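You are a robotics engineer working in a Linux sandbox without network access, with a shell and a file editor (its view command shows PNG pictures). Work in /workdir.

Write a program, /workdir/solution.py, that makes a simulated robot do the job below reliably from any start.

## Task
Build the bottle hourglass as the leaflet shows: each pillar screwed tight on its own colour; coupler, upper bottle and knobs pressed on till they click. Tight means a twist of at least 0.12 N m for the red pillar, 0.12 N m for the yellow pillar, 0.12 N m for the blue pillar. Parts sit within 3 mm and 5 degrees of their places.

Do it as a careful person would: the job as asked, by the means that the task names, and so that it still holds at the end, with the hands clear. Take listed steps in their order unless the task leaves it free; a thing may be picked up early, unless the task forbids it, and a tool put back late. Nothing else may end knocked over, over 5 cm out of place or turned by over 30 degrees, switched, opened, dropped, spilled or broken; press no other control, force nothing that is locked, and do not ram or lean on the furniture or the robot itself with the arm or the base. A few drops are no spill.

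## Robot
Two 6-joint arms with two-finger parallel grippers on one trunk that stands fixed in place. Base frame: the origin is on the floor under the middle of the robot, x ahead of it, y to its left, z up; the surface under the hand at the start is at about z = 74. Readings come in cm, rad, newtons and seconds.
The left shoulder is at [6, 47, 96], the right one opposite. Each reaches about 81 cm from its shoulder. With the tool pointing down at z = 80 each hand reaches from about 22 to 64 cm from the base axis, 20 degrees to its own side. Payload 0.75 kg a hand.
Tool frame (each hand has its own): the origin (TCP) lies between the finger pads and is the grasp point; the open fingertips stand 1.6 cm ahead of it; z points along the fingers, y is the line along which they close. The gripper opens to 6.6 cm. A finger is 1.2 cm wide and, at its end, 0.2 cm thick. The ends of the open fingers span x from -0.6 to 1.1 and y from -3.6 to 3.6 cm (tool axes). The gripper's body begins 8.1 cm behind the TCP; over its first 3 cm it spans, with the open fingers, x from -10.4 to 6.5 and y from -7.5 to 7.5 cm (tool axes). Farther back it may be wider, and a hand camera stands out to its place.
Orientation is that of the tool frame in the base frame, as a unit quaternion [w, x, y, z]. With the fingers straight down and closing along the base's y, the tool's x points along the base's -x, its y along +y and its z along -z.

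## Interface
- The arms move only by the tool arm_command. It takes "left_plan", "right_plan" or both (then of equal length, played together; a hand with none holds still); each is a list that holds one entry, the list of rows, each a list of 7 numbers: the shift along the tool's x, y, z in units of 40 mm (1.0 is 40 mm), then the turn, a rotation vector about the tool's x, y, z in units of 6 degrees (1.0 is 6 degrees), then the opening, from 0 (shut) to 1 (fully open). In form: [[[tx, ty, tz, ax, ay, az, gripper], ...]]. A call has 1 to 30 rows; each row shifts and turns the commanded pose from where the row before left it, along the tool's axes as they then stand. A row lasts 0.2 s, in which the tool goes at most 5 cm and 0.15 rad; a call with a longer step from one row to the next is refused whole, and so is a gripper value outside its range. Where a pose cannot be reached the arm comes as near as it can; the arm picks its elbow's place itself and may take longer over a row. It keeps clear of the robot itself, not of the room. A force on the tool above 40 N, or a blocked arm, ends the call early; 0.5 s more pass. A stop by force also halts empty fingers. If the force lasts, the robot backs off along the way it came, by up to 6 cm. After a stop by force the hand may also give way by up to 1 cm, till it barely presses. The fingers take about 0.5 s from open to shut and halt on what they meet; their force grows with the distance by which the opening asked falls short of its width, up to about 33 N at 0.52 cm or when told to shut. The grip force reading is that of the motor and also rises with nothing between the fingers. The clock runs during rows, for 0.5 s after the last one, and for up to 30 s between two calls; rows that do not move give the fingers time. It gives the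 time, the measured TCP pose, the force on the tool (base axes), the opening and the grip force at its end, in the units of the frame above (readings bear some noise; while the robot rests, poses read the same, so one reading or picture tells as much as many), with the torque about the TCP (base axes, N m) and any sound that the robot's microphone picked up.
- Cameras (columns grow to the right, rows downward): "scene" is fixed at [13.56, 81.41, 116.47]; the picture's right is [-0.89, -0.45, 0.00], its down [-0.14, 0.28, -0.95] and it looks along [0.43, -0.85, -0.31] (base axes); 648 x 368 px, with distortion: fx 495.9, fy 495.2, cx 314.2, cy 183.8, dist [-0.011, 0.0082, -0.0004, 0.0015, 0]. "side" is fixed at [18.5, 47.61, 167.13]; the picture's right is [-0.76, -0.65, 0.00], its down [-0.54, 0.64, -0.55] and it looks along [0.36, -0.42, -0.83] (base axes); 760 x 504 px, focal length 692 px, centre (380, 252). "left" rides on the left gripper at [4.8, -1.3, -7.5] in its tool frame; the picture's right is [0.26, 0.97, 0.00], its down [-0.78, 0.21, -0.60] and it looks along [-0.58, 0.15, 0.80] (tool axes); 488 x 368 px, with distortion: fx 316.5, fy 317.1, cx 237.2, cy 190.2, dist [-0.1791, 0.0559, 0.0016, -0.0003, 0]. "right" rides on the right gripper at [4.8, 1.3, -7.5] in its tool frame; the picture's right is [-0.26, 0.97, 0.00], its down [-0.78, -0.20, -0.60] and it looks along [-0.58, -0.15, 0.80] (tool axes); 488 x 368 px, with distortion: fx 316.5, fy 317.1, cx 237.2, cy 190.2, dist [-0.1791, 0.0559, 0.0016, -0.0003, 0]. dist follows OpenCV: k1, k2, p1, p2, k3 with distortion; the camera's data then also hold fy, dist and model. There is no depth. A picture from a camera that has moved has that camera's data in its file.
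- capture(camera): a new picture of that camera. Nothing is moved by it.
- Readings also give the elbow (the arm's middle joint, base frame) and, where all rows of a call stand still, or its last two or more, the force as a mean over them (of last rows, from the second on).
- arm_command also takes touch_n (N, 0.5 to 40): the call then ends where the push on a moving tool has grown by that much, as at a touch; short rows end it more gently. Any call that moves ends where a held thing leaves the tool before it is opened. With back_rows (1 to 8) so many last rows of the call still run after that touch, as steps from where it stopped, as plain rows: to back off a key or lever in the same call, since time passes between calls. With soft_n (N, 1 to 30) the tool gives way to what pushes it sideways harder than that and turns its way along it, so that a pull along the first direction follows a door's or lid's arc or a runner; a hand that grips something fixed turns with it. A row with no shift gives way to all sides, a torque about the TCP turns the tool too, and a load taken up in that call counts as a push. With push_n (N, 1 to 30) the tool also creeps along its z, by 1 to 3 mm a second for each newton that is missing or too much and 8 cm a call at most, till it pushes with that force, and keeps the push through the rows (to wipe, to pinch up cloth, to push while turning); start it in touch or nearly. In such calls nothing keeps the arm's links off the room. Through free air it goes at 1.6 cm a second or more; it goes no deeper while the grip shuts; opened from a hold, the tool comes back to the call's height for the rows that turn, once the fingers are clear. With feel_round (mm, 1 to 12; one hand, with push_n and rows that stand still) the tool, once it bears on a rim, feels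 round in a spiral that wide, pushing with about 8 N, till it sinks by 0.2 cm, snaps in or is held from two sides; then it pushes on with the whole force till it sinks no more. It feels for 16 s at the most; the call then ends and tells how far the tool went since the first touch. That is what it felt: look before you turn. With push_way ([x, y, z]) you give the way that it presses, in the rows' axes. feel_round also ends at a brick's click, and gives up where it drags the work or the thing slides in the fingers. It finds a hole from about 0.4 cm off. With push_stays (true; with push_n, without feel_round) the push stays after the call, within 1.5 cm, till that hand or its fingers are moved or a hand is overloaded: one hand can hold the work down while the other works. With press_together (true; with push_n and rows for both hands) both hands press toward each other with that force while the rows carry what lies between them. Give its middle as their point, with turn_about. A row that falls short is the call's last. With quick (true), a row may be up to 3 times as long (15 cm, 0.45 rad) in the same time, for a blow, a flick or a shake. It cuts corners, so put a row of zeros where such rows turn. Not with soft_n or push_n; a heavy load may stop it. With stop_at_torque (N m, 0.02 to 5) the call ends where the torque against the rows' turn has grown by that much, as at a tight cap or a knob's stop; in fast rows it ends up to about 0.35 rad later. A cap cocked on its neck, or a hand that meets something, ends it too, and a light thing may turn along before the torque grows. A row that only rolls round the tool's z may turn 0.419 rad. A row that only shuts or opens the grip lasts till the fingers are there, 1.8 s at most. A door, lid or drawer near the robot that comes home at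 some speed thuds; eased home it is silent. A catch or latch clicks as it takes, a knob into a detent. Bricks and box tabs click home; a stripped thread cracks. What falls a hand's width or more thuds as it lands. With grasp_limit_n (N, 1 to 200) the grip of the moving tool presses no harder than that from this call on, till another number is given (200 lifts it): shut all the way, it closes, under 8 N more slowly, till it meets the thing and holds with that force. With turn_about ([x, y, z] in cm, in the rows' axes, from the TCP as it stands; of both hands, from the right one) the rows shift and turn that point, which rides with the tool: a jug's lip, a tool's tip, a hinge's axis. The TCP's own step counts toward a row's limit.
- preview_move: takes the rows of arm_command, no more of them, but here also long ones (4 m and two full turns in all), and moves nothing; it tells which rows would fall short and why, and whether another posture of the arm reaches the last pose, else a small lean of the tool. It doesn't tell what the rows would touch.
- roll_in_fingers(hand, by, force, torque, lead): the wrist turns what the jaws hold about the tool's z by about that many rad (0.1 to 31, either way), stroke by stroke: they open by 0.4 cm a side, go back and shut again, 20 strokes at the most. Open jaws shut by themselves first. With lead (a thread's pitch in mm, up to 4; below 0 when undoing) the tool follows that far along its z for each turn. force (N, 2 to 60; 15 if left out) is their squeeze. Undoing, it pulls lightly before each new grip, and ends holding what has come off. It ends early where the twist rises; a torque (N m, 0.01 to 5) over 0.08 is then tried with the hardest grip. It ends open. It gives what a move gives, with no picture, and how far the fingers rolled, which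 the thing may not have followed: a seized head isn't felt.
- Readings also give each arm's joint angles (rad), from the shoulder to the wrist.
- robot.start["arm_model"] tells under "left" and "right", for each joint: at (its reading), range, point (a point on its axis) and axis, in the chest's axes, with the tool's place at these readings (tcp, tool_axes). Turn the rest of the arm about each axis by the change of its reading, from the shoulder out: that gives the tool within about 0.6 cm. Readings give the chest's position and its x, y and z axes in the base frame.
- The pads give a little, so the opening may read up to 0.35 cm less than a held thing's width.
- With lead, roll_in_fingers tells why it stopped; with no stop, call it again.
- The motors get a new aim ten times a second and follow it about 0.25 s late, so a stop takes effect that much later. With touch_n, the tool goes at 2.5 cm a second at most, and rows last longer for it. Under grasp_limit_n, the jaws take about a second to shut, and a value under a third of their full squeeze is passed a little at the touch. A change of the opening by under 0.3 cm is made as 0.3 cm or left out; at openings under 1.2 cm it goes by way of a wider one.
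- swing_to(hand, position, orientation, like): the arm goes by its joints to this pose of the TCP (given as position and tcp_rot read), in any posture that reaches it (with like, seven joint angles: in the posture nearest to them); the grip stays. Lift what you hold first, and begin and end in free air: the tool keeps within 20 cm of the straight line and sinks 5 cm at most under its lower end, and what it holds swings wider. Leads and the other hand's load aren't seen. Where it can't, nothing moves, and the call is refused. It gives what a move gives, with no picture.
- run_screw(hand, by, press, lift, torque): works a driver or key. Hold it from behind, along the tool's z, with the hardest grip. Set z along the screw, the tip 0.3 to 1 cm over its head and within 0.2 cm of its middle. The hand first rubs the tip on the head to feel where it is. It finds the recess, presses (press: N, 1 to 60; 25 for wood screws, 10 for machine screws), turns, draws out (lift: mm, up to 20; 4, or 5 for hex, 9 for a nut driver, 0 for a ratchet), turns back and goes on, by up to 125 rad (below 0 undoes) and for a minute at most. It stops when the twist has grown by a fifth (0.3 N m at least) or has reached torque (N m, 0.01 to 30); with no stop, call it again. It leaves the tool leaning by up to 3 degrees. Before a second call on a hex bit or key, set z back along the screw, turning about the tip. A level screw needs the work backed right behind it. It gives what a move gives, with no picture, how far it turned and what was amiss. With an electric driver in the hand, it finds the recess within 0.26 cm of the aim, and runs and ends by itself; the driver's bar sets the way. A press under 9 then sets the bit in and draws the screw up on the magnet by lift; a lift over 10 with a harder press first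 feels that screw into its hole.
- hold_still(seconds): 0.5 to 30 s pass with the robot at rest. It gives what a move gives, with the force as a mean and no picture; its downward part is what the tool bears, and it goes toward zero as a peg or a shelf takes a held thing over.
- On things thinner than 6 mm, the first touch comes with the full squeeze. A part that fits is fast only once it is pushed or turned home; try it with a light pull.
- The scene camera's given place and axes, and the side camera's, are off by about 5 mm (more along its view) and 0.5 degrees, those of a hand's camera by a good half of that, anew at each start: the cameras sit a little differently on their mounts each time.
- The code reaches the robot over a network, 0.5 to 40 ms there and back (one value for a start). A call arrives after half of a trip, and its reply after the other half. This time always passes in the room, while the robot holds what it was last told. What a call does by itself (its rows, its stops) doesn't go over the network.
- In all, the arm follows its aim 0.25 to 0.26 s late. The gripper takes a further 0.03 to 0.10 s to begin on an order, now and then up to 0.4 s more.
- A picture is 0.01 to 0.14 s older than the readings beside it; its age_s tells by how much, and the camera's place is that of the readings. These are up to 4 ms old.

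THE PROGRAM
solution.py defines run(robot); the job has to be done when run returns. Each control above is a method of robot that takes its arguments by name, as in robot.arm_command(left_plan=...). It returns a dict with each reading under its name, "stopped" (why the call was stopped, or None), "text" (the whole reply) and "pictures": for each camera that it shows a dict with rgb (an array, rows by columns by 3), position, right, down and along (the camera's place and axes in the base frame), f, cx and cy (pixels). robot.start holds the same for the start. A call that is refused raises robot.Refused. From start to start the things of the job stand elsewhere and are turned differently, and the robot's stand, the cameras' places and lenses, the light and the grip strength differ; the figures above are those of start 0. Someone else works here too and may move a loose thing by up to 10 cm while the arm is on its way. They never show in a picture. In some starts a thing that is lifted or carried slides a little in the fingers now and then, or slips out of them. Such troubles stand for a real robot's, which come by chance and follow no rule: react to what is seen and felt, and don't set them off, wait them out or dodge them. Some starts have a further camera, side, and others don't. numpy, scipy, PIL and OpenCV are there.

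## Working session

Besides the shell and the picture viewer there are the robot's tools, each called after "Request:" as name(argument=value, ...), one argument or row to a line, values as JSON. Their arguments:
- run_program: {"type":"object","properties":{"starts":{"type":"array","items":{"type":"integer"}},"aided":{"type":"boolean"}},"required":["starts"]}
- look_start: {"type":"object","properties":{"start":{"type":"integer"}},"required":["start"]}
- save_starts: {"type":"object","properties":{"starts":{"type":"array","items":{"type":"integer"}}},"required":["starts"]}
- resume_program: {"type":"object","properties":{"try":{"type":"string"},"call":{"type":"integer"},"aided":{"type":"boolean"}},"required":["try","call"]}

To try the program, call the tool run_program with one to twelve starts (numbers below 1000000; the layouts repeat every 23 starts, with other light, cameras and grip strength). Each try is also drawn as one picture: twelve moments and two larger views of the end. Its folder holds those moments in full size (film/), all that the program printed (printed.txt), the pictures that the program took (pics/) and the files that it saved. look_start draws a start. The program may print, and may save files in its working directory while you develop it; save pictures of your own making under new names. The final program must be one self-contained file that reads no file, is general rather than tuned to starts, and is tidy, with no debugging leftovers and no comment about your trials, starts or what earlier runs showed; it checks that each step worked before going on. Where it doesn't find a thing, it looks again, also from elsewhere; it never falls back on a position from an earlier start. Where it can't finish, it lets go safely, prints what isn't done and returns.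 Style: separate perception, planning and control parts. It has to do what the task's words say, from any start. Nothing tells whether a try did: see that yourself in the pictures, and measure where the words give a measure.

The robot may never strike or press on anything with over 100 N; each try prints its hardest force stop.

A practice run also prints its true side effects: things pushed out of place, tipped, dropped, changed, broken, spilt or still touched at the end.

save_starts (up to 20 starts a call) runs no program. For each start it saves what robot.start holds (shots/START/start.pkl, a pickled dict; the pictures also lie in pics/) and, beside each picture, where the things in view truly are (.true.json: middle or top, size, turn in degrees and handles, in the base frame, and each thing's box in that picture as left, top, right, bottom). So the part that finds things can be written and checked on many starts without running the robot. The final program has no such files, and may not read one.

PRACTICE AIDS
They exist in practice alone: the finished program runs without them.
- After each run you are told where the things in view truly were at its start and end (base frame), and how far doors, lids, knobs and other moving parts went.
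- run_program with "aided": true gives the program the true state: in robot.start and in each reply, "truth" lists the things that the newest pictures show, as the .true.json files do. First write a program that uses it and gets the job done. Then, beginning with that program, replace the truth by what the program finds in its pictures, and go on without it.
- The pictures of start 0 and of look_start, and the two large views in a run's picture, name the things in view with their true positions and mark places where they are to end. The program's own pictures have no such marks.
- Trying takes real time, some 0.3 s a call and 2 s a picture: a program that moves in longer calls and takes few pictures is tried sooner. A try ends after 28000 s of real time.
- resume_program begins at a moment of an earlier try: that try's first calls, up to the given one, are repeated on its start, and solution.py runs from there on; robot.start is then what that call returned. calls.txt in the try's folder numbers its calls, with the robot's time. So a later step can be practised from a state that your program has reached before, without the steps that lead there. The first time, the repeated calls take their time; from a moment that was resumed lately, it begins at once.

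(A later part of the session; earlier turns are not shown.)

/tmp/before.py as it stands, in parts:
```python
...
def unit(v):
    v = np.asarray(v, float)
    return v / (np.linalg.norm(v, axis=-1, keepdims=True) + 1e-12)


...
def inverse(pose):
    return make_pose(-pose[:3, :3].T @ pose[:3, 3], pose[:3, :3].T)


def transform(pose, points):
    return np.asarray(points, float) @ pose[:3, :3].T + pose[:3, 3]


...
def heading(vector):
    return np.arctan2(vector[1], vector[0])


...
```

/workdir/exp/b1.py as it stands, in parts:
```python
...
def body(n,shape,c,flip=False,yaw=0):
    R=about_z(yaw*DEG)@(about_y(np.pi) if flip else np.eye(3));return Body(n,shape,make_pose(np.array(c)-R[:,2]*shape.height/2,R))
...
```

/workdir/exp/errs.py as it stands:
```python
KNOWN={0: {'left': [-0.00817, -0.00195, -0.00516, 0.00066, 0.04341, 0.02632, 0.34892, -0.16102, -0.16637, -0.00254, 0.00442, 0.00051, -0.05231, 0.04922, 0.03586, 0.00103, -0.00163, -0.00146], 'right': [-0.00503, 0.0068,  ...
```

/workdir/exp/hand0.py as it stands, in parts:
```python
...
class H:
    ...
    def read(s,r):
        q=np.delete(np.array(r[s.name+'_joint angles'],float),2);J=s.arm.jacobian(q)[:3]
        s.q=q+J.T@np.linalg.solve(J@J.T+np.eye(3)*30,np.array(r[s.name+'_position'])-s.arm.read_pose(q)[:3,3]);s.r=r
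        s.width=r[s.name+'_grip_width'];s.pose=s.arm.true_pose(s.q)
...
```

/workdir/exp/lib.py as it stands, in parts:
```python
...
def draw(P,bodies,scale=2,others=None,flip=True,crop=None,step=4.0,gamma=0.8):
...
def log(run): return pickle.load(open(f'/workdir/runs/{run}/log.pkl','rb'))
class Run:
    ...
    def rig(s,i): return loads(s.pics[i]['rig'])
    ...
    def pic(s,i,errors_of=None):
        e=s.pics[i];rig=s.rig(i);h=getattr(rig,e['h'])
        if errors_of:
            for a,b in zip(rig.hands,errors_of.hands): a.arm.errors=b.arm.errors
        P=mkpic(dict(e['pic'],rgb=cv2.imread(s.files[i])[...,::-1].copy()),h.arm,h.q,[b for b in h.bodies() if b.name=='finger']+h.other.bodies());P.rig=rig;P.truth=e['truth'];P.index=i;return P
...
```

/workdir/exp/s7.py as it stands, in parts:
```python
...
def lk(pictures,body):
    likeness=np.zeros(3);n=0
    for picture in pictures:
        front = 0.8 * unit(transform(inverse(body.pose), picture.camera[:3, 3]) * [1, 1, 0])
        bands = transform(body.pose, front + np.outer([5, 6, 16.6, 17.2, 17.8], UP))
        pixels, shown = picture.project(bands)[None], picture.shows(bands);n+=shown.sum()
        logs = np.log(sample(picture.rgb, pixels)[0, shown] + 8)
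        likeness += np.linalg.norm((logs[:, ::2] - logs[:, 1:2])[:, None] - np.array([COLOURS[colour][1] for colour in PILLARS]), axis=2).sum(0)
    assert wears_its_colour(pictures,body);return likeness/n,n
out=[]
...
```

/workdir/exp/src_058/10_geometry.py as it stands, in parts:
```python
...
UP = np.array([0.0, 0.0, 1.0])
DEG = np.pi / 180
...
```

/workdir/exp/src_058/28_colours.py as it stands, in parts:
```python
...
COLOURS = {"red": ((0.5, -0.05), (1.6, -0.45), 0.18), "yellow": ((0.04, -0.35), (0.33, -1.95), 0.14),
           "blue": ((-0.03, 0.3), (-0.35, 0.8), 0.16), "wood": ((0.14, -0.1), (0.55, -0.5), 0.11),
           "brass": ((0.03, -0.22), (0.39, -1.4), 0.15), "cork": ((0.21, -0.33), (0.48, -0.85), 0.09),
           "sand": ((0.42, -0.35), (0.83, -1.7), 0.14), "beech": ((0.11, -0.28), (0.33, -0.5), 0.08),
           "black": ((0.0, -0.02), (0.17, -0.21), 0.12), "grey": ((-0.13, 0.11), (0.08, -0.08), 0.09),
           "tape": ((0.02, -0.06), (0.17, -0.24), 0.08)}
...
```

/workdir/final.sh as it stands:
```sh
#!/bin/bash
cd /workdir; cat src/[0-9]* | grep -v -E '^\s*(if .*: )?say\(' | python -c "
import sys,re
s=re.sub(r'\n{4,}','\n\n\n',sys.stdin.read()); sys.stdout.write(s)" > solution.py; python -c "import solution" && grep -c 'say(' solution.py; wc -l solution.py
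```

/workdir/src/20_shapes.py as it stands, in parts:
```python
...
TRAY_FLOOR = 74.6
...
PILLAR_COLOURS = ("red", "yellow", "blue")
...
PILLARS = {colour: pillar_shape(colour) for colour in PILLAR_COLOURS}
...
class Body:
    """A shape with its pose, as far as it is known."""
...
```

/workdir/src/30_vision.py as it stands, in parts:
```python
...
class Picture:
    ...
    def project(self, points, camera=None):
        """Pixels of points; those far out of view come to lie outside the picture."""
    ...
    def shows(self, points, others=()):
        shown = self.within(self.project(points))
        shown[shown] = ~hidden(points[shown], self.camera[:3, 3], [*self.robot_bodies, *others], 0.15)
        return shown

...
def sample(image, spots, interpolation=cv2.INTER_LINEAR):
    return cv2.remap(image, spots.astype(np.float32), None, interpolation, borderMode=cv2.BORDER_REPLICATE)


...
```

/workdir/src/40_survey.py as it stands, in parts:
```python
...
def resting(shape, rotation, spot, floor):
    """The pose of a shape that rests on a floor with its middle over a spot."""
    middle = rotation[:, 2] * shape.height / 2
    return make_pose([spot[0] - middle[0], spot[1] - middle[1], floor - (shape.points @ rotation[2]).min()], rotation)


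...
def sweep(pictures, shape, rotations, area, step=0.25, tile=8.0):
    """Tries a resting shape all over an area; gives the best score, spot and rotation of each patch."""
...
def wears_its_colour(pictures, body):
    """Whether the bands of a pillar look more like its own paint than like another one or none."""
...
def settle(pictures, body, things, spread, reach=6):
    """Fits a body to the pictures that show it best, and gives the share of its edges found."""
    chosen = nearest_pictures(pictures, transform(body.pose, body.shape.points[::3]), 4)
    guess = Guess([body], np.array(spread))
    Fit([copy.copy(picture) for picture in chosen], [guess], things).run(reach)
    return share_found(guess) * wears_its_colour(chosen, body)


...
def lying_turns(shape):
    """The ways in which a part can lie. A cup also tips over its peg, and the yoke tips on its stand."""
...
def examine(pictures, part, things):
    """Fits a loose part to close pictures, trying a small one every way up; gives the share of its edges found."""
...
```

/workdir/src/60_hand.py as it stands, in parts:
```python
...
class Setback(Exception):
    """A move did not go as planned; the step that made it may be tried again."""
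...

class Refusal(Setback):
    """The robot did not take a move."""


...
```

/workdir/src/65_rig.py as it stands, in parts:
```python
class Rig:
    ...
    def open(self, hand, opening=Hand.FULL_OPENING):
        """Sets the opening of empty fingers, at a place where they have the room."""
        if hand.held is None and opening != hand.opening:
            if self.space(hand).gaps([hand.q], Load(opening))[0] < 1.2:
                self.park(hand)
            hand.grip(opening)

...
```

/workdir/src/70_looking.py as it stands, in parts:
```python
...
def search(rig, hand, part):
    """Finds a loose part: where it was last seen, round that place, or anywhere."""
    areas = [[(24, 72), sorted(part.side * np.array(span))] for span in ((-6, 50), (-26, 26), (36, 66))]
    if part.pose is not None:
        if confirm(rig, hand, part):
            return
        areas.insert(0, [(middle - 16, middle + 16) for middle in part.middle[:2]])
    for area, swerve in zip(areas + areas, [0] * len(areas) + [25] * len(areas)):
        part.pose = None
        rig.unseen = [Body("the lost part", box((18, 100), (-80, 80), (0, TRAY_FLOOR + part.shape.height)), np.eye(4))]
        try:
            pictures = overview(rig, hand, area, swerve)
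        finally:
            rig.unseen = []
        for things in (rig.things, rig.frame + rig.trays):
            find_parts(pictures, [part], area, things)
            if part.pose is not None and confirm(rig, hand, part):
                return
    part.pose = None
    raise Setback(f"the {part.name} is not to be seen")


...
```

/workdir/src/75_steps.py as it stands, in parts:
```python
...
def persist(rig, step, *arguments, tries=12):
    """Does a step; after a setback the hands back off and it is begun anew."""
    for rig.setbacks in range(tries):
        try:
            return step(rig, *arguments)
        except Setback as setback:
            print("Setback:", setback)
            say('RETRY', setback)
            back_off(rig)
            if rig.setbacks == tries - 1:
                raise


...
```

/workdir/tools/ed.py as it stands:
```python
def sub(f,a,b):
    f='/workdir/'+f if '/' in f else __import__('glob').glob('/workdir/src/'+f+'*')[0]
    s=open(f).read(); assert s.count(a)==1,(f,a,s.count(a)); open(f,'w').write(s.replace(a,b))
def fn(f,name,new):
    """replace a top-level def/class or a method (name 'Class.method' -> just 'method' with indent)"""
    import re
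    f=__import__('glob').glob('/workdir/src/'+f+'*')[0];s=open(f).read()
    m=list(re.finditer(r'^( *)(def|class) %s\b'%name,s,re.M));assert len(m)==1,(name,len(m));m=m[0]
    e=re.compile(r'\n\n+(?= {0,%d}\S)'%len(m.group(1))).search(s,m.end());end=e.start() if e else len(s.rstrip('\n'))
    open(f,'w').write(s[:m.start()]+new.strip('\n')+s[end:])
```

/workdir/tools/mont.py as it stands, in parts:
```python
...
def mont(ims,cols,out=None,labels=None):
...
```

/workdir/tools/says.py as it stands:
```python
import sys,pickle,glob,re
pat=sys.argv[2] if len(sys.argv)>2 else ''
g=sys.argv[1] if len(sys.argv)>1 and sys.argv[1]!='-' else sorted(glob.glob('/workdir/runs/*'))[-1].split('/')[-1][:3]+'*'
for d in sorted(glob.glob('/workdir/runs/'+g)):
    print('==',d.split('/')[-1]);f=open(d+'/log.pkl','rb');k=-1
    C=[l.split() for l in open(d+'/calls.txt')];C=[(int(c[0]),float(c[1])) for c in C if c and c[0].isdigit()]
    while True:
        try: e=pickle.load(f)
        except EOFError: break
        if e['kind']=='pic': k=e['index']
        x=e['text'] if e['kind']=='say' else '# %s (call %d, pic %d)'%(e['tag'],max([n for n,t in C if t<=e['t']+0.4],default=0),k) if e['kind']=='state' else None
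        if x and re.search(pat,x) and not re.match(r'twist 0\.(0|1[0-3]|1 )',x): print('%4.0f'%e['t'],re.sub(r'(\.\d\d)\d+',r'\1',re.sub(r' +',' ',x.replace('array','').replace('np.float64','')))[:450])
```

Request:
run_program(
  starts=[1613,1617,1618,1619,1620,1622,1625,1626,1627,1629,1631,1632],
)

```text
start 1613: the program ran to its end; ended at 3408 s after 1750 calls; force stops 0; side effects: none; picture: runs/065_start1613/film.png
truly, at the start (base frame, cm): hourglass foot middle [49.8, -1.3, 75.1], turned 165.0 degrees; brass collar middle [39.2, 11.8, 74.4], turned -116.0 degrees; brass collar middle [49.2, 30.2, 75.0], turned 9.0 degrees; brass collar middle [68.4, 38.1, 74.4], turned -117.0 degrees; three-armed yoke middle [51.9, 17.8, 76.0], turned 90.0 degrees; cork cup middle [47.0, -19.3, 75.7], turned 22.0 degrees; cork cup middle [39.9, -35.1, 75.7], turned -93.0 degrees; sand-filled mini bottle middle [59.6, -27.1, 79.1], turned 132.0 degrees; red pillar middle [65.3, 23.3, 86.0], turned -90.0 degrees; ball knob middle [60.4, 23.5, 75.7], turned -140.0 degrees; yellow pillar middle [65.3, 15.3, 86.0], turned -90.0 degrees; ball knob middle [34.4, 35.9, 75.0], turned 109.0 degrees; blue pillar middle [65.3, 31.3, 86.0], turned -90.0 degrees; ball knob middle [54.4, 32.9, 75.7], turned 141.0 degrees; neck coupler middle [50.3, -26.8, 76.1], turned -8.0 degrees; empty mini bottle middle [42.9, -28.4, 79.1], turned -66.0 degrees
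truly, at the end (base frame, cm): hourglass foot middle [31.7, 3.0, 75.1], turned 179.0 degrees; brass collar middle [39.2, 11.8, 74.4], turned -116.0 degrees; brass collar middle [49.2, 30.2, 75.0], turned 9.0 degrees; brass collar middle [68.4, 38.1, 74.4], turned -117.0 degrees; three-armed yoke middle [52.0, 17.8, 76.3], turned 94.0 degrees; cork cup middle [47.0, -19.3, 75.7], turned 22.0 degrees; cork cup middle [39.9, -35.1, 75.7], turned -93.0 degrees; sand-filled mini bottle middle [59.6, -27.1, 79.1], turned 132.0 degrees; red pillar middle [31.6, -2.6, 86.8], turned -126.0 degrees; ball knob middle [60.5, 23.8, 75.7], turned -137.0 degrees; yellow pillar middle [54.3, 25.0, 76.2], turned -169.0 degrees; ball knob middle [34.4, 35.9, 75.0], turned 109.0 degrees; blue pillar middle [65.3, 31.3, 86.0], turned -90.0 degrees; ball knob middle [54.4, 32.9, 75.7], turned 141.0 degrees; neck coupler middle [50.3, -26.8, 76.1], turned -8.0 degrees; empty mini bottle middle [42.9, -28.4, 79.1], turned -66.0 degrees
Setback: the yellow pillar slipped out of the fingers
Setback: the yellow pillar is not to be seen
Setback: the yellow pillar is not to be seen
Setback: the yellow pillar is not to be seen
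Setback: the yellow pillar is not to be seen
Setback: the yellow pillar is not to be seen
Setback: the yellow pillar is not to be seen
Setback: the yellow pillar is not to be seen
Setback: the yellow pillar is not to be seen
Setback: the yellow pillar is not to be seen
Setback: the yellow pillar is not to be seen
Setback: the yellow pillar is not to be seen

start 1617: the program ran to its end; ended at 1691 s after 1172 calls; force stops 0; side effects: none; picture: runs/065_start1617/film.png
truly, at the start (base frame, cm): hourglass foot middle [46.0, -11.3, 75.1], turned -96.0 degrees; brass collar middle [53.2, 18.1, 75.0], turned -176.0 degrees; brass collar middle [54.4, 28.4, 74.4], turned -3.0 degrees; brass collar middle [42.6, 12.8, 75.0], turned 163.0 degrees; three-armed yoke middle [51.6, 8.5, 76.0], turned 90.0 degrees; cork cup middle [40.8, -26.4, 75.7], turned 133.0 degrees; cork cup middle [43.3, -44.4, 75.7], turned -92.0 degrees; sand-filled mini bottle middle [60.2, -36.0, 79.1], turned 83.0 degrees; red pillar middle [65.0, 14.0, 86.0], turned -90.0 degrees; ball knob middle [49.1, 25.3, 75.7], turned 31.0 degrees; yellow pillar middle [65.0, 6.0, 86.0], turned -90.0 degrees; ball knob middle [60.8, 16.3, 75.7], turned 22.0 degrees; blue pillar middle [65.0, 22.0, 86.0], turned -90.0 degrees; ball knob middle [61.0, 10.6, 75.7], turned 137.0 degrees; neck coupler middle [51.0, -30.4, 76.1], turned -17.0 degrees; empty mini bottle middle [50.9, -43.1, 79.1], turned 177.0 degrees
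truly, at the end (base frame, cm): hourglass foot middle [28.8, 4.0, 75.1], turned -87.0 degrees; brass collar middle [26.3, -1.0, 96.7], turned 150.0 degrees; brass collar middle [34.4, 4.3, 96.7], turned -160.0 degrees; brass collar middle [25.8, 8.6, 96.7], turned -114.0 degrees; three-armed yoke middle [28.1, 5.1, 95.8], turned 33.0 degrees; cork cup middle [28.8, 4.0, 76.4], turned -109.0 degrees; cork cup middle [28.8, 4.0, 94.9], turned 122.0 degrees; sand-filled mini bottle middle [28.8, 4.0, 81.1], turned -120.0 degrees; red pillar middle [34.4, 4.3, 86.8], turned -117.0 degrees; ball knob middle [34.4, 4.3, 98.3], turned 42.0 degrees; yellow pillar middle [25.8, 8.7, 86.8], turned -109.0 degrees; ball knob middle [25.8, 8.7, 98.3], turned -24.0 degrees; blue pillar middle [26.3, -1.0, 86.8], turned 105.0 degrees; ball knob middle [26.3, -1.0, 98.3], turned 105.0 degrees; neck coupler middle [28.8, 4.0, 85.7], turned 76.0 degrees; empty mini bottle middle [28.8, 3.9, 90.3], turned -22.0 degrees
Setback: the blue pillar slipped out of the fingers
Setback: the coupler slipped out of the fingers

start 1618: the program ran to its end; ended at 1835 s after 1193 calls; force stops 0; side effects: none; picture: runs/065_start1618/film.png
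truly, at the start (base frame, cm): hourglass foot middle [53.0, -6.9, 75.1], turned 155.0 degrees; brass collar middle [59.7, 26.9, 75.0], turned -16.0 degrees; brass collar middle [39.2, 19.7, 74.4], turned 71.0 degrees; brass collar middle [42.1, 8.1, 75.0], turned 2.0 degrees; three-armed yoke middle [51.6, 13.5, 76.0], turned 90.0 degrees; cork cup middle [43.8, -31.7, 75.7], turned -101.0 degrees; cork cup middle [46.8, -39.8, 75.7], turned -91.0 degrees; sand-filled mini bottle middle [54.5, -40.7, 79.1], turned 132.0 degrees; red pillar middle [65.0, 19.0, 86.0], turned -90.0 degrees; ball knob middle [61.0, 38.9, 75.0], turned -150.0 degrees; yellow pillar middle [65.0, 11.0, 86.0], turned -90.0 degrees; ball knob middle [66.8, 38.2, 75.0], turned 43.0 degrees; blue pillar middle [65.0, 27.0, 86.0], turned -90.0 degrees; ball knob middle [55.3, 28.8, 75.7], turned -12.0 degrees; neck coupler middle [36.7, -43.8, 75.4], turned -94.0 degrees; empty mini bottle middle [57.0, -26.7, 79.1], turned 59.0 degrees
truly, at the end (base frame, cm): hourglass foot middle [30.5, 2.3, 75.1], turned 173.0 degrees; brass collar middle [26.1, 5.6, 96.7], turned -60.0 degrees; brass collar middle [29.8, -3.2, 96.7], turned -168.0 degrees; brass collar middle [35.7, 4.4, 96.7], turned 134.0 degrees; three-armed yoke middle [31.8, 2.8, 95.8], turned -67.0 degrees; cork cup middle [30.5, 2.3, 76.4], turned -5.0 degrees; cork cup middle [30.5, 2.3, 94.9], turned -59.0 degrees; sand-filled mini bottle middle [30.5, 2.3, 81.1], turned 146.0 degrees; red pillar middle [29.8, -3.3, 86.8], turned -43.0 degrees; ball knob middle [35.7, 4.4, 98.3], turned -74.0 degrees; yellow pillar middle [35.7, 4.4, 86.8], turned -112.0 degrees; ball knob middle [26.1, 5.7, 98.3], turned 23.0 degrees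; blue pillar middle [26.1, 5.7, 86.8], turned -139.0 degrees; ball knob middle [29.8, -3.3, 98.3], turned -162.0 degrees; neck coupler middle [30.5, 2.2, 85.7], turned -157.0 degrees; empty mini bottle middle [30.5, 2.2, 90.3], turned 112.0 degrees
Setback: the red pillar slipped out of the fingers
Setback: the yoke slipped out of the fingers
Setback: the fingers missed the collar on the yellow pillar

start 1619: the program ran to its end; ended at 855 s after 518 calls; force stops 0; side effects: hourglass blue is still touched; picture: runs/065_start1619/film.png
truly, at the start (base frame, cm): hourglass foot middle [42.4, -0.9, 75.1], turned -165.0 degrees; brass collar middle [61.0, 32.4, 75.0], turned -16.0 degrees; brass collar middle [39.6, 23.0, 74.4], turned -77.0 degrees; brass collar middle [61.6, 24.9, 75.0], turned 23.0 degrees; three-armed yoke middle [52.4, 20.7, 76.0], turned 89.0 degrees; cork cup middle [47.4, -27.5, 75.7], turned -81.0 degrees; cork cup middle [46.9, -36.9, 75.7], turned -80.0 degrees; sand-filled mini bottle middle [61.9, -20.0, 79.1], turned -80.0 degrees; red pillar middle [65.8, 26.0, 86.0], turned -91.0 degrees; ball knob middle [44.6, 16.6, 75.7], turned -179.0 degrees; yellow pillar middle [65.7, 18.0, 86.0], turned -91.0 degrees; ball knob middle [43.3, 36.3, 75.7], turned -108.0 degrees; blue pillar middle [65.9, 34.0, 86.0], turned -91.0 degrees; ball knob middle [56.1, 33.2, 75.7], turned 34.0 degrees; neck coupler middle [53.7, -36.9, 76.1], turned 104.0 degrees; empty mini bottle middle [60.1, -28.1, 79.1], turned 57.0 degrees
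truly, at the end (base frame, cm): hourglass foot middle [32.4, 6.0, 75.1], turned -156.0 degrees; brass collar middle [59.8, 30.6, 75.0], turned -53.0 degrees; brass collar middle [39.6, 23.0, 74.4], turned -77.0 degrees; brass collar middle [61.6, 24.9, 75.0], turned 23.0 degrees; three-armed yoke middle [52.4, 20.7, 76.0], turned 89.0 degrees; cork cup middle [47.4, -27.5, 75.7], turned -81.0 degrees; cork cup middle [46.9, -36.9, 75.7], turned -80.0 degrees; sand-filled mini bottle middle [61.9, -20.0, 79.1], turned -80.0 degrees; red pillar middle [34.7, 0.9, 86.8], turned -138.0 degrees; ball knob middle [44.6, 16.6, 75.7], turned -179.0 degrees; yellow pillar middle [35.7, 10.6, 86.8], turned -111.0 degrees; ball knob middle [43.3, 36.3, 75.7], turned -108.0 degrees; blue pillar middle [25.8, 15.3, 85.6], turned -128.0 degrees; ball knob middle [56.1, 33.2, 75.7], turned 34.0 degrees; neck coupler middle [53.7, -36.9, 76.1], turned 104.0 degrees; empty mini bottle middle [60.1, -28.1, 79.1], turned 57.0 degrees
Setback: there is no free way for the left hand
Setback: the blue pillar is not seen over its seat
Setback: the blue pillar is not seen over its seat
Setback: the blue pillar is not seen over its seat
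Setback: there is no free way for the left hand
Setback: there is no free way for the left hand
Setback: there is no free way for the left hand
Setback: there is no free way for the left hand
Setback: there is no free way for the left hand
Setback: there is no free way for the left hand
Setback: there is no free way for the left hand
Setback: there is no free way for the left hand
Setback: there is no free way for the left hand

start 1620: the program ran to its end; ended at 1672 s after 1145 calls; force stops 0; side effects: none; picture: runs/065_start1620/film.png
truly, at the start (base frame, cm): hourglass foot middle [49.8, -1.6, 75.1], turned 112.0 degrees; brass collar middle [52.3, 34.9, 75.0], turned -134.0 degrees; brass collar middle [41.0, 20.6, 75.0], turned -128.0 degrees; brass collar middle [59.0, 21.6, 75.0], turned 101.0 degrees; three-armed yoke middle [50.6, 19.6, 76.0], turned 91.0 degrees; cork cup middle [53.3, -21.9, 75.7], turned 143.0 degrees; cork cup middle [42.7, -34.7, 75.7], turned -94.0 degrees; sand-filled mini bottle middle [61.0, -25.4, 79.1], turned 177.0 degrees; red pillar middle [63.9, 25.3, 86.0], turned -89.0 degrees; ball knob middle [57.1, 30.3, 75.7], turned 107.0 degrees; yellow pillar middle [64.0, 17.3, 86.0], turned -89.0 degrees; ball knob middle [44.5, 28.2, 75.7], turned -82.0 degrees; blue pillar middle [63.8, 33.3, 86.0], turned -89.0 degrees; ball knob middle [41.9, 13.4, 75.7], turned -108.0 degrees; neck coupler middle [62.8, -18.3, 76.1], turned 164.0 degrees; empty mini bottle middle [56.0, -38.7, 79.1], turned 114.0 degrees
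truly, at the end (base frame, cm): hourglass foot middle [32.3, 4.4, 75.1], turned 125.0 degrees; brass collar middle [37.4, 2.0, 96.7], turned -167.0 degrees; brass collar middle [27.7, 1.2, 96.7], turned -11.0 degrees; brass collar middle [31.8, 10.0, 96.7], turned 75.0 degrees; three-armed yoke middle [31.2, 3.6, 95.8], turned 125.0 degrees; cork cup middle [32.3, 4.4, 76.4], turned 179.0 degrees; cork cup middle [32.3, 4.4, 94.9], turned 143.0 degrees; sand-filled mini bottle middle [32.3, 4.3, 81.1], turned -101.0 degrees; red pillar middle [27.7, 1.2, 86.8], turned 61.0 degrees; ball knob middle [37.4, 2.0, 98.3], turned 66.0 degrees; yellow pillar middle [37.4, 2.0, 86.8], turned -139.0 degrees; ball knob middle [31.8, 10.0, 98.3], turned 80.0 degrees; blue pillar middle [31.8, 10.0, 86.8], turned -125.0 degrees; ball knob middle [27.7, 1.2, 98.3], turned -127.0 degrees; neck coupler middle [32.3, 4.3, 85.7], turned -122.0 degrees; empty mini bottle middle [32.3, 4.3, 90.3], turned 158.0 degrees
Setback: the red pillar slipped out of the fingers
Setback: the right arm fell short
Setback: the sand bottle slipped out of the fingers

start 1622: the program ran to its end; ended at 3603 s after 1909 calls; force stops 0; side effects: none; picture: runs/065_start1622/film.png
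truly, at the start (base frame, cm): hourglass foot middle [47.5, -0.1, 75.1], turned -93.0 degrees; brass collar middle [46.8, 38.4, 74.4], turned 79.0 degrees; brass collar middle [65.2, 9.9, 74.4], turned 43.0 degrees; brass collar middle [39.3, 24.6, 74.4], turned -112.0 degrees; three-armed yoke middle [51.6, 18.5, 76.0], turned 90.0 degrees; cork cup middle [39.4, -17.6, 75.7], turned 60.0 degrees; cork cup middle [43.3, -32.3, 75.7], turned -93.0 degrees; sand-filled mini bottle middle [54.4, -33.8, 79.1], turned 118.0 degrees; red pillar middle [65.0, 24.0, 86.0], turned -90.0 degrees; ball knob middle [39.1, 29.9, 75.1], turned -22.0 degrees; yellow pillar middle [65.0, 16.0, 86.0], turned -90.0 degrees; ball knob middle [61.0, 25.8, 75.7], turned -88.0 degrees; blue pillar middle [65.0, 32.0, 86.0], turned -90.0 degrees; ball knob middle [67.4, 27.7, 75.7], turned -98.0 degrees; neck coupler middle [40.0, -25.6, 76.1], turned 90.0 degrees; empty mini bottle middle [50.3, -16.9, 79.1], turned 176.0 degrees
truly, at the end (base frame, cm): hourglass foot middle [32.9, 3.3, 75.1], turned -83.0 degrees; brass collar middle [46.8, 38.4, 74.4], turned 79.0 degrees; brass collar middle [65.2, 9.9, 74.4], turned 43.0 degrees; brass collar middle [39.3, 24.6, 74.4], turned -112.0 degrees; three-armed yoke middle [51.6, 18.5, 76.0], turned 90.0 degrees; cork cup middle [39.4, -17.6, 75.7], turned 60.0 degrees; cork cup middle [43.3, -32.3, 75.7], turned -93.0 degrees; sand-filled mini bottle middle [54.4, -33.8, 79.1], turned 118.0 degrees; red pillar middle [38.5, 4.0, 86.8], turned -140.0 degrees; ball knob middle [39.1, 29.9, 75.1], turned -22.0 degrees; yellow pillar middle [29.5, 7.7, 86.8], turned -113.0 degrees; ball knob middle [61.0, 25.8, 75.7], turned -88.0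 degrees; blue pillar middle [71.9, 31.7, 78.4], turned -109.0 degrees; ball knob middle [67.4, 27.7, 75.7], turned -98.0 degrees; neck coupler middle [40.0, -25.6, 76.1], turned 90.0 degrees; empty mini bottle middle [50.3, -16.9, 79.1], turned 176.0 degrees
Setback: the blue pillar slipped out of the fingers
Setback: the blue pillar is not to be seen
Setback: the blue pillar is not to be seen
Setback: the blue pillar is not to be seen
Setback: the blue pillar is not to be seen
Setback: the blue pillar is not to be seen
Setback: the blue pillar is not to be seen
Setback: the blue pillar is not to be seen
Setback: the blue pillar is not to be seen
Setback: the blue pillar is not to be seen
Setback: the blue pillar is not to be seen
Setback: the blue pillar is not to be seen

start 1625: the program ran to its end; ended at 1756 s after 1205 calls; force stops 0; side effects: none; picture: runs/065_start1625/film.png
truly, at the start (base frame, cm): hourglass foot middle [48.3, -5.4, 75.1], turned 3.0 degrees; brass collar middle [66.2, 20.3, 75.0], turned 136.0 degrees; brass collar middle [64.0, 30.5, 75.0], turned 164.0 degrees; brass collar middle [49.8, 33.4, 74.4], turned -50.0 degrees; three-armed yoke middle [56.6, 13.5, 76.0], turned 90.0 degrees; cork cup middle [56.2, -20.9, 75.7], turned 74.0 degrees; cork cup middle [47.3, -37.0, 75.7], turned -95.0 degrees; sand-filled mini bottle middle [65.2, -28.1, 79.1], turned -29.0 degrees; red pillar middle [70.0, 19.0, 86.0], turned -90.0 degrees; ball knob middle [60.1, 29.0, 75.7], turned 101.0 degrees; yellow pillar middle [70.0, 11.0, 86.0], turned -90.0 degrees; ball knob middle [60.8, 22.4, 75.7], turned -150.0 degrees; blue pillar middle [70.0, 27.0, 86.0], turned -90.0 degrees; ball knob middle [44.2,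 24.9, 75.1], turned -23.0 degrees; neck coupler middle [53.0, -39.5, 76.1], turned -21.0 degrees; empty mini bottle middle [60.7, -37.3, 79.1], turned 37.0 degrees
truly, at the end (base frame, cm): hourglass foot middle [32.2, 4.3, 75.1], turned 17.0 degrees; brass collar middle [28.4, 0.2, 96.7], turned 93.0 degrees; brass collar middle [37.6, 3.0, 96.7], turned -169.0 degrees; brass collar middle [30.6, 9.6, 96.7], turned 145.0 degrees; three-armed yoke middle [31.3, 3.2, 95.8], turned 137.0 degrees; cork cup middle [32.2, 4.3, 76.4], turned 100.0 degrees; cork cup middle [32.2, 4.2, 94.9], turned 89.0 degrees; sand-filled mini bottle middle [32.1, 4.2, 81.1], turned 78.0 degrees; red pillar middle [30.6, 9.7, 86.8], turned -125.0 degrees; ball knob middle [28.4, 0.2, 98.3], turned -19.0 degrees; yellow pillar middle [28.4, 0.2, 86.8], turned 19.0 degrees; ball knob middle [37.6, 3.0, 98.3], turned 176.0 degrees; blue pillar middle [37.6, 3.0, 86.8], turned 178.0 degrees; ball knob middle [30.6, 9.7, 98.3], turned -150.0 degrees; neck coupler middle [32.1, 4.3, 85.7], turned -11.0 degrees; empty mini bottle middle [32.1, 4.3, 90.3], turned 84.0 degrees
Setback: the yellow pillar slipped out of the fingers
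Setback: the knob on the red pillar slipped out of the fingers

start 1626: the program ran to its end; ended at 1745 s after 1197 calls; force stops 0; side effects: none; picture: runs/065_start1626/film.png
truly, at the start (base frame, cm): hourglass foot middle [55.8, -0.9, 75.1], turned 76.0 degrees; brass collar middle [54.0, 30.1, 75.0], turned -138.0 degrees; brass collar middle [51.0, 38.4, 74.4], turned 0.0 degrees; brass collar middle [60.8, 25.4, 75.0], turned -86.0 degrees; three-armed yoke middle [51.0, 18.0, 76.0], turned 90.0 degrees; cork cup middle [56.3, -17.3, 75.7], turned -121.0 degrees; cork cup middle [45.7, -33.6, 75.7], turned -93.0 degrees; sand-filled mini bottle middle [64.1, -20.5, 79.1], turned -93.0 degrees; red pillar middle [64.4, 23.5, 86.0], turned -90.0 degrees; ball knob middle [63.4, 42.8, 75.1], turned 138.0 degrees; yellow pillar middle [64.4, 15.5, 86.0], turned -90.0 degrees; ball knob middle [59.4, 20.3, 75.7], turned 79.0 degrees; blue pillar middle [64.4, 31.5, 86.0], turned -90.0 degrees; ball knob middle [58.2, 35.0, 75.7], turned 75.0 degrees; neck coupler middle [36.5, -16.7, 75.4], turned 94.0 degrees; empty mini bottle middle [61.4, -30.4, 79.1], turned -84.0 degrees
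truly, at the end (base frame, cm): hourglass foot middle [30.8, 4.9, 75.1], turned 84.0 degrees; brass collar middle [25.2, 5.5, 96.7], turned 178.0 degrees; brass collar middle [33.1, -0.2, 96.7], turned -163.0 degrees; brass collar middle [34.1, 9.4, 96.7], turned -123.0 degrees; three-armed yoke middle [29.4, 5.0, 95.8], turned 84.0 degrees; cork cup middle [30.8, 4.9, 76.4], turned -87.0 degrees; cork cup middle [30.8, 4.9, 94.9], turned -47.0 degrees; sand-filled mini bottle middle [30.8, 4.9, 81.1], turned -54.0 degrees; red pillar middle [25.2, 5.5, 86.8], turned -68.0 degrees; ball knob middle [34.1, 9.4, 98.3], turned -88.0 degrees; yellow pillar middle [33.1, -0.2, 86.8], turned -156.0 degrees; ball knob middle [33.1, -0.2, 98.3], turned 59.0 degrees; blue pillar middle [34.1, 9.4, 86.8], turned -167.0 degrees; ball knob middle [25.3, 5.5, 98.3], turned 96.0 degrees; neck coupler middle [30.8, 4.9, 85.7], turned -111.0 degrees; empty mini bottle middle [30.8, 4.9, 90.3], turned 7.0 degrees
Setback: the red pillar slipped out of the fingers
Setback: the yoke slipped out of the fingers

start 1627: the program ran to its end; ended at 1954 s after 1245 calls; force stops 0; side effects: none; picture: runs/065_start1627/film.png
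truly, at the start (base frame, cm): hourglass foot middle [49.0, 1.0, 75.1], turned 92.0 degrees; brass collar middle [61.0, 33.2, 75.0], turned -4.0 degrees; brass collar middle [55.6, 32.3, 75.0], turned 14.0 degrees; brass collar middle [42.6, 21.9, 75.0], turned -136.0 degrees; three-armed yoke middle [51.6, 18.5, 76.0], turned 90.0 degrees; cork cup middle [49.7, -13.3, 75.7], turned -114.0 degrees; cork cup middle [46.9, -32.0, 75.7], turned -89.0 degrees; sand-filled mini bottle middle [45.8, -23.7, 79.1], turned -97.0 degrees; red pillar middle [65.0, 24.0, 86.0], turned -90.0 degrees; ball knob middle [61.0, 26.7, 75.7], turned -155.0 degrees; yellow pillar middle [65.0, 16.0, 86.0], turned -90.0 degrees; ball knob middle [59.9, 18.0, 75.7], turned -114.0 degrees; blue pillar middle [65.0, 32.0, 86.0], turned -90.0 degrees; ball knob middle [61.2, 44.1, 75.0], turned -149.0 degrees; neck coupler middle [66.2, -26.4, 76.1], turned 39.0 degrees; empty mini bottle middle [57.8, -30.3, 79.1], turned -109.0 degrees
truly, at the end (base frame, cm): hourglass foot middle [30.8, 4.0, 75.1], turned 84.0 degrees; brass collar middle [34.1, 8.5, 96.7], turned -47.0 degrees; brass collar middle [33.1, -1.1, 96.7], turned -36.0 degrees; brass collar middle [25.3, 4.7, 96.7], turned -18.0 degrees; three-armed yoke middle [31.4, 2.8, 95.8], turned -156.0 degrees; cork cup middle [30.9, 4.1, 76.4], turned 17.0 degrees; cork cup middle [30.9, 4.1, 94.9], turned -40.0 degrees; sand-filled mini bottle middle [30.9, 4.1, 81.1], turned -71.0 degrees; red pillar middle [25.3, 4.6, 86.8], turned -154.0 degrees; ball knob middle [25.3, 4.6, 98.3], turned 151.0 degrees; yellow pillar middle [33.1, -1.1, 86.8], turned -171.0 degrees; ball knob middle [34.1, 8.6, 98.3], turned -126.0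 degrees; blue pillar middle [34.1, 8.6, 86.8], turned -129.0 degrees; ball knob middle [33.1, -1.1, 98.3], turned -113.0 degrees; neck coupler middle [30.9, 4.1, 85.7], turned -167.0 degrees; empty mini bottle middle [30.9, 4.1, 90.3], turned -17.0 degrees
Setback: the blue pillar is not seen over its seat
Setback: the blue pillar is not seen over its seat
Setback: the blue pillar is not seen over its seat
Setback: the lower cup is no longer where it was
Setback: the knob on the yellow pillar slipped out of the fingers

start 1629: the program ran to its end; ended at 2070 s after 1371 calls; force stops 3, the hardest at 40 N; side effects: none; picture: runs/065_start1629/film.png
truly, at the start (base frame, cm): hourglass foot middle [46.7, -8.4, 75.1], turned -101.0 degrees; brass collar middle [44.2, 28.6, 75.0], turned 168.0 degrees; brass collar middle [39.1, 16.7, 75.0], turned -162.0 degrees; brass collar middle [63.7, 21.0, 75.0], turned 75.0 degrees; three-armed yoke middle [48.3, 13.0, 76.0], turned 85.0 degrees; cork cup middle [40.1, -26.2, 75.2], turned -85.0 degrees; cork cup middle [46.0, -40.7, 75.7], turned -94.0 degrees; sand-filled mini bottle middle [60.5, -29.5, 79.1], turned 86.0 degrees; red pillar middle [62.2, 17.2, 86.0], turned -95.0 degrees; ball knob middle [49.0, 29.9, 75.7], turned 130.0 degrees; yellow pillar middle [61.4, 9.2, 86.0], turned -95.0 degrees; ball knob middle [51.1, 23.7, 75.7], turned -164.0 degrees; blue pillar middle [62.9, 25.2, 86.0], turned -95.0 degrees; ball knob middle [57.1, 25.3, 75.7], turned 66.0 degrees; neck coupler middle [55.2, -26.1, 76.1], turned -109.0 degrees; empty mini bottle middle [56.1, -40.5, 79.1], turned 87.0 degrees
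truly, at the end (base frame, cm): hourglass foot middle [28.3, -1.4, 75.1], turned -80.0 degrees; brass collar middle [33.8, -0.5, 96.7], turned -62.0 degrees; brass collar middle [24.7, 2.9, 96.7], turned -19.0 degrees; brass collar middle [58.7, 30.2, 75.0], turned 59.0 degrees; three-armed yoke middle [27.9, -2.7, 95.8], turned 160.0 degrees; cork cup middle [28.3, -1.4, 76.4], turned -48.0 degrees; cork cup middle [28.3, -1.4, 94.9], turned 156.0 degrees; sand-filled mini bottle middle [28.2, -1.4, 81.1], turned -152.0 degrees; red pillar middle [33.8, -0.5, 86.8], turned -129.0 degrees; ball knob middle [40.3, 45.3, 75.6], turned 91.0 degrees; yellow pillar middle [24.7, 2.9, 86.8], turned -40.0 degrees; ball knob middle [47.3, 36.3, 75.7], turned 180.0 degrees; blue pillar middle [26.4, -6.7, 86.8], turned -26.0 degrees; ball knob middle [53.6, 36.3, 75.7], turned 50.0 degrees; neck coupler middle [28.2, -1.4, 85.7], turned 4.0 degrees; empty mini bottle middle [28.2, -1.4, 90.3], turned 127.0 degrees
Setback: the left arm was stopped in row 4 (left hand): the force on the tool passed its limit at 40 N (the readings are from after the stop); the commanded pose is now the measured one
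Setback: the left arm was stopped in row 5 (left hand): the force on the tool passed its limit at 40 N (the readings are from after the stop); the commanded pose is now the measured one
Setback: the left arm was stopped in row 4 (left hand): the force on the tool passed its limit at 40 N (the readings are from after the stop); the commanded pose is now the measured one
Setback: the left arm fell short
Setback: the left arm fell short
Setback: something keeps the fingers from the yellow pillar
Setback: something keeps the fingers from the yellow pillar
Setback: something keeps the fingers from the yellow pillar
Setback: something keeps the fingers from the yellow pillar
Setback: something keeps the fingers from the yellow pillar
Setback: the yoke slipped out of the fingers
Setback: the collar on the blue pillar cannot be taken as it lies
Setback: the collar on the blue pillar cannot be taken as it lies
Setback: the collar on the blue pillar cannot be taken as it lies
Setback: the collar on the blue pillar cannot be taken as it lies
Setback: the collar on the blue pillar cannot be taken as it lies
Setback: the collar on the blue pillar cannot be taken as it lies
Setback: the collar on the blue pillar cannot be taken as it lies
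Setback: the collar on the blue pillar cannot be taken as it lies
Setback: the collar on the blue pillar cannot be taken as it lies
Setback: the collar on the blue pillar cannot be taken as it lies
Setback: the collar on the blue pillar cannot be taken as it lies
Setback: the collar on the blue pillar cannot be taken as it lies

start 1631: the program ran to its end; ended at 2461 s after 1579 calls; force stops 0; side effects: none; picture: runs/065_start1631/film.png
truly, at the start (base frame, cm): hourglass foot middle [54.6, 0.8, 75.1], turned -3.0 degrees; brass collar middle [40.1, 38.0, 74.4], turned 145.0 degrees; brass collar middle [62.2, 27.9, 75.0], turned -73.0 degrees; brass collar middle [43.0, 21.4, 75.0], turned 53.0 degrees; three-armed yoke middle [51.6, 18.5, 76.0], turned 90.0 degrees; cork cup middle [39.1, -13.7, 75.3], turned -29.0 degrees; cork cup middle [44.9, -30.2, 75.7], turned -97.0 degrees; sand-filled mini bottle middle [56.2, -16.8, 79.1], turned 160.0 degrees; red pillar middle [65.0, 24.0, 86.0], turned -90.0 degrees; ball knob middle [60.3, 20.8, 75.7], turned 94.0 degrees; yellow pillar middle [65.0, 16.0, 86.0], turned -90.0 degrees; ball knob middle [40.3, 9.9, 75.1], turned -87.0 degrees; blue pillar middle [65.0, 32.0, 86.0], turned -90.0 degrees; ball knob middle [52.7, 38.3, 75.1], turned 132.0 degrees; neck coupler middle [55.3, -31.7, 76.1], turned 133.0 degrees; empty mini bottle middle [62.5, -32.3, 79.1], turned -97.0 degrees
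truly, at the end (base frame, cm): hourglass foot middle [27.6, 2.1, 75.1], turned -14.0 degrees; brass collar middle [29.0, 7.5, 96.7], turned -80.0 degrees; brass collar middle [22.3, 0.6, 96.7], turned -118.0 degrees; brass collar middle [31.7, -1.7, 96.7], turned 163.0 degrees; three-armed yoke middle [28.6, 1.1, 95.8], turned -134.0 degrees; cork cup middle [27.6, 2.1, 76.4], turned -89.0 degrees; cork cup middle [27.6, 2.1, 94.9], turned -47.0 degrees; sand-filled mini bottle middle [27.6, 2.0, 81.1], turned -152.0 degrees; red pillar middle [29.0, 7.6, 86.8], turned -146.0 degrees; ball knob middle [31.7, -1.7, 98.3], turned -8.0 degrees; yellow pillar middle [22.3, 0.6, 86.8], turned -44.0 degrees; ball knob middle [22.3, 0.6, 98.3], turned 36.0 degrees; blue pillar middle [31.7, -1.7, 86.8], turned 148.0 degrees; ball knob middle [29.0, 7.6, 98.3], turned 151.0 degrees; neck coupler middle [27.6, 2.0, 85.7], turned 155.0 degrees; empty mini bottle middle [27.6, 2.0, 90.3], turned -89.0 degrees
Setback: the red pillar is not seen over its seat
Setback: the red pillar is not seen over its seat
Setback: the red pillar is not seen over its seat
Setback: the knob on the yellow pillar slipped out of the fingers
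Setback: something keeps the fingers from the knob on the yellow pillar
Setback: something keeps the fingers from the knob on the yellow pillar

start 1632: the program ran to its end; ended at 1772 s after 1204 calls; force stops 0; side effects: none; picture: runs/065_start1632/film.png
truly, at the start (base frame, cm): hourglass foot middle [55.2, -3.6, 75.1], turned -1.0 degrees; brass collar middle [60.9, 26.2, 75.0], turned -124.0 degrees; brass collar middle [52.5, 33.9, 75.0], turned 112.0 degrees; brass collar middle [48.3, 11.9, 75.0], turned 107.0 degrees; three-armed yoke middle [57.3, 17.2, 76.0], turned 90.0 degrees; cork cup middle [51.9, -19.0, 75.7], turned -16.0 degrees; cork cup middle [45.1, -37.0, 75.7], turned -81.0 degrees; sand-filled mini bottle middle [58.1, -27.7, 79.1], turned -20.0 degrees; red pillar middle [70.7, 22.6, 86.0], turned -90.0 degrees; ball knob middle [44.9, 21.8, 75.1], turned 63.0 degrees; yellow pillar middle [70.6, 14.6, 86.0], turned -90.0 degrees; ball knob middle [47.1, 38.2, 75.1], turned 92.0 degrees; blue pillar middle [70.7, 30.6, 86.0], turned -90.0 degrees; ball knob middle [65.7, 18.2, 75.7], turned 84.0 degrees; neck coupler middle [49.7, -26.0, 76.1], turned 6.0 degrees; empty mini bottle middle [62.6, -34.3, 79.1], turned -81.0 degrees
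truly, at the end (base frame, cm): hourglass foot middle [32.7, 6.2, 75.1], turned 14.0 degrees; brass collar middle [28.6, 2.3, 96.7], turned -167.0 degrees; brass collar middle [31.3, 11.6, 96.7], turned -39.0 degrees; brass collar middle [38.1, 4.7, 96.7], turned 111.0 degrees; three-armed yoke middle [32.3, 7.5, 95.8], turned 14.0 degrees; cork cup middle [32.7, 6.2, 76.4], turned 98.0 degrees; cork cup middle [32.7, 6.2, 94.9], turned 124.0 degrees; sand-filled mini bottle middle [32.7, 6.2, 81.1], turned 63.0 degrees; red pillar middle [31.3, 11.6, 86.8], turned -179.0 degrees; ball knob middle [31.3, 11.6, 98.3], turned 11.0 degrees; yellow pillar middle [28.7, 2.3, 86.8], turned -128.0 degrees; ball knob middle [28.7, 2.3, 98.3], turned -90.0 degrees; blue pillar middle [38.1, 4.7, 86.8], turned 154.0 degrees; ball knob middle [38.1, 4.7, 98.3], turned 54.0 degrees; neck coupler middle [32.7, 6.2, 85.7], turned 132.0 degrees; empty mini bottle middle [32.7, 6.2, 90.3], turned -40.0 degrees
Setback: the red pillar slipped out of the fingers
Setback: the coupler slipped out of the fingers
```

```bash
cd /workdir; python tools/says.py 065_start1613 'DROP|examined' | sed -n 2,12p; python - <<'E'
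exec(open('/workdir/tools/ed.py').read())
sub('60','''class Refusal(Setback):''','''class Missing(Setback):
    """A part was looked for all over the table in vain."""


class Refusal(Setback):''')
sub('70','raise Setback(f"the {part.name} is not to be seen")','raise Missing(f"the {part.name} is not to be seen")')
sub('75','''    """Does a step; after a setback the hands back off and it is begun anew."""
''','''    """Does a step; after a setback the hands back off and it is begun anew. A part is given up after three searches."""
    searches = 0
''')
sub('75','''            if rig.setbacks == tries - 1:
''','''            searches += isinstance(setback, Missing)
            if rig.setbacks == tries - 1 or searches == 3:
''')
E
cat > exp/s11.py <<'E'
exec(open('/workdir/exp/lib.py').read())
R=Run('065_start1613');t0=[e['t'] for e in R.log if e['kind']=='say' and e['text'].startswith('DROP')][0]
ps=[p['index'] for p in R.pics if p['t']>t0][2:6];Q=[R.pic(i) for i in ps];rig=Q[-1].rig;part=rig.parts[1];part.pose=None
area=[(48,64),(17,33)]
for s,spot,rot in sweep(Q,part.shape,lying_turns(part.shape),area)[:4]:
    b=Body('',part.shape,resting(part.shape,rot,spot,TRAY_FLOOR))
    print(round(s,2),spot,round(heading(rot[:,2])/DEG),[round(float(settle(Q,b,rig.things,[0.6,0.6,1,0.08,0.08,0.08],r)),2) for r in (16,6,6)],b.middle,wears_its_colour(Q,b))
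mont([draw(p,[],1) for p in Q],4,'/workdir/v/a.png')
E
timeout 60 python exp/s11.py
```

```text
 213 examined red pillar True [65.7 23.47 85.97] 0
 381 examined yellow pillar True [65.74 15.39 85.95] 0
 397 DROP yellow pillar [63.91 16.15 97.56]
 407 examined yellow pillar False [63.91 15.91 85.41] 0
 447 examined yellow pillar False [54.56 25.14 76.17] 94
 482 examined yellow pillar False [54.56 25.14 76.17] 94
0.42 [54.62 25.38] 155 [0.85, 0.85, 0.85] [54.52 25.19 76.22] True
0.41 [55.62 24.62] 155 [0.82, 0.85, 0.85] [54.52 25.19 76.21] True
0.33 [56.12 24.62] 155 [0.78, 0.85, 0.85] [54.52 25.19 76.22] True
0.29 [56.12 25.38] 150 [0.48, 0.85, 0.85] [54.53 25.19 76.2 ] True
```

View /workdir/v/a.png

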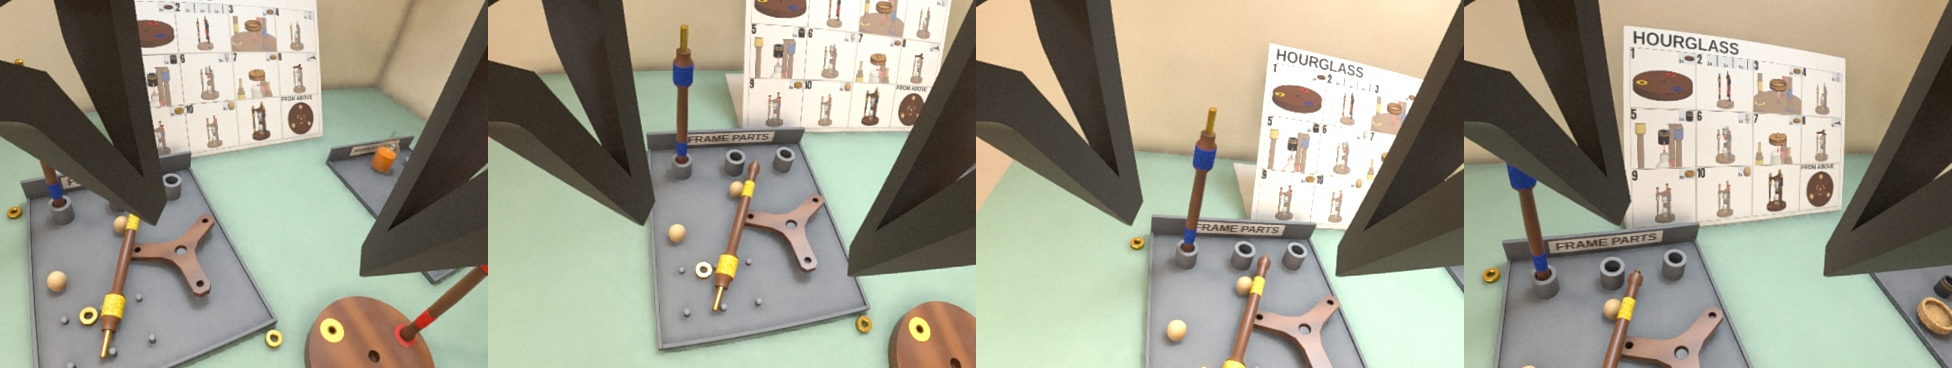

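```bash
cd /workdir && cat > exp/s12.py <<'E'
exec(open('/workdir/exp/lib.py').read())
R=Run('065_start1613');ps=[p['index'] for p in R.pics if p['t']<=447.5][-2:];Q=[R.pic(i) for i in ps];rig=Q[-1].rig;part=rig.parts[1]
print('examine',examine(Q,part,rig.things),'colour',wears_its_colour(Q,part))
E
timeout 40 python exp/s12.py; python - <<'E'
exec(open('/workdir/tools/ed.py').read())
fn('40','wears_its_colour','''def wears_its_colour(pictures, body):
    """Whether the bands of a pillar are painted, and nearer in hue to its own colour than to another."""
    if body.shape not in PILLARS.values():
        return True
    hues, tints = unit(np.array([COLOURS[colour][1] for colour in PILLARS])), [np.zeros(2)]
    for picture in pictures:
        front = 0.8 * unit(transform(inverse(body.pose), picture.camera[:3, 3]) * [1, 1, 0])
        bands = transform(body.pose, front + np.outer([5, 6, 16.6, 17.2, 17.8], UP))
        logs = np.log(sample(picture.rgb, picture.project(bands)[None])[0, picture.shows(bands)] + 8)
        tints += list(logs[:, ::2] - logs[:, 1:2])
    depths = hues @ np.mean(tints, axis=0)
    return depths.max() > 0.25 and PILLARS[PILLAR_COLOURS[depths.argmax()]] is body.shape
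''')
E
sed -i "s/assert wears_its_colour(pictures,body);/assert wears_its_colour(pictures,body) and sum(bool(wears_its_colour(pictures,Body('',s,body.pose))) for s in PILLARS.values())==1;/" exp/s7.py
(timeout 100 python exp/s7.py 2>&1 | tail -2) & timeout 40 python exp/s12.py; ./final.sh; python tools/lint.py | tail -5; wait
```

```text
examine 0.0 colour False
examine 0.8611091798845024 colour True
0
2723 solution.py
unused var sweep score
unused var sweep score
undefined set()
blank before Edges
blank before Setback
1 1 33 own [0.72 0.91] other [2.44 2.56] n 10.0 ratio 4.189029116706708
1 2 32 own [0.14 0.26] other [2.31 2.43] n 10.0 ratio 45.32488367459293
```

```bash
cd /workdir && cp solution.py exp/final_v2.py && head -22 solution.py && tail -16 solution.py && grep -n -i -E "INJECT|DEV\b|truth|open\(['\"]|pickle" solution.py | head
```

```text
"""Builds the bottle hourglass of the leaflet with two soft-jointed arms and their hand cameras.

Lengths are in cm and angles in rad. A pose is a 4 x 4 matrix in the base frame. The file has
five parts: geometry, models of the parts and the arms, perception, planning and control. The
ways of looking, which move the arms, and the steps of the leaflet come last.
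"""
import contextlib
import copy
import functools
import itertools
from dataclasses import dataclass, field, replace

import cv2
import numpy as np
from scipy.linalg import block_diag
from scipy.ndimage import minimum_filter, uniform_filter1d
from scipy.sparse.csgraph import dijkstra
from scipy.spatial import ConvexHull, KDTree
from scipy.spatial.transform import Rotation


# ======================================================================================


def run(robot):
    rig = Rig(robot)
    try:
        persist(rig, look_round)
        persist(rig, place_foot)
        for part in rig.parts:
            persist(rig, fit_up_to, part)
    except Setback:
        print("Not mounted:", ", ".join(part.name for part in rig.parts if part not in rig.frame) or "nothing")
        print("Not tight or clicked:", ", ".join(part.name for part in rig.parts if part in rig.loose) or "nothing")
    else:
        print("The hourglass is built.")
    with contextlib.suppress(Setback):
        persist(rig, clear_hands, tries=3)
```

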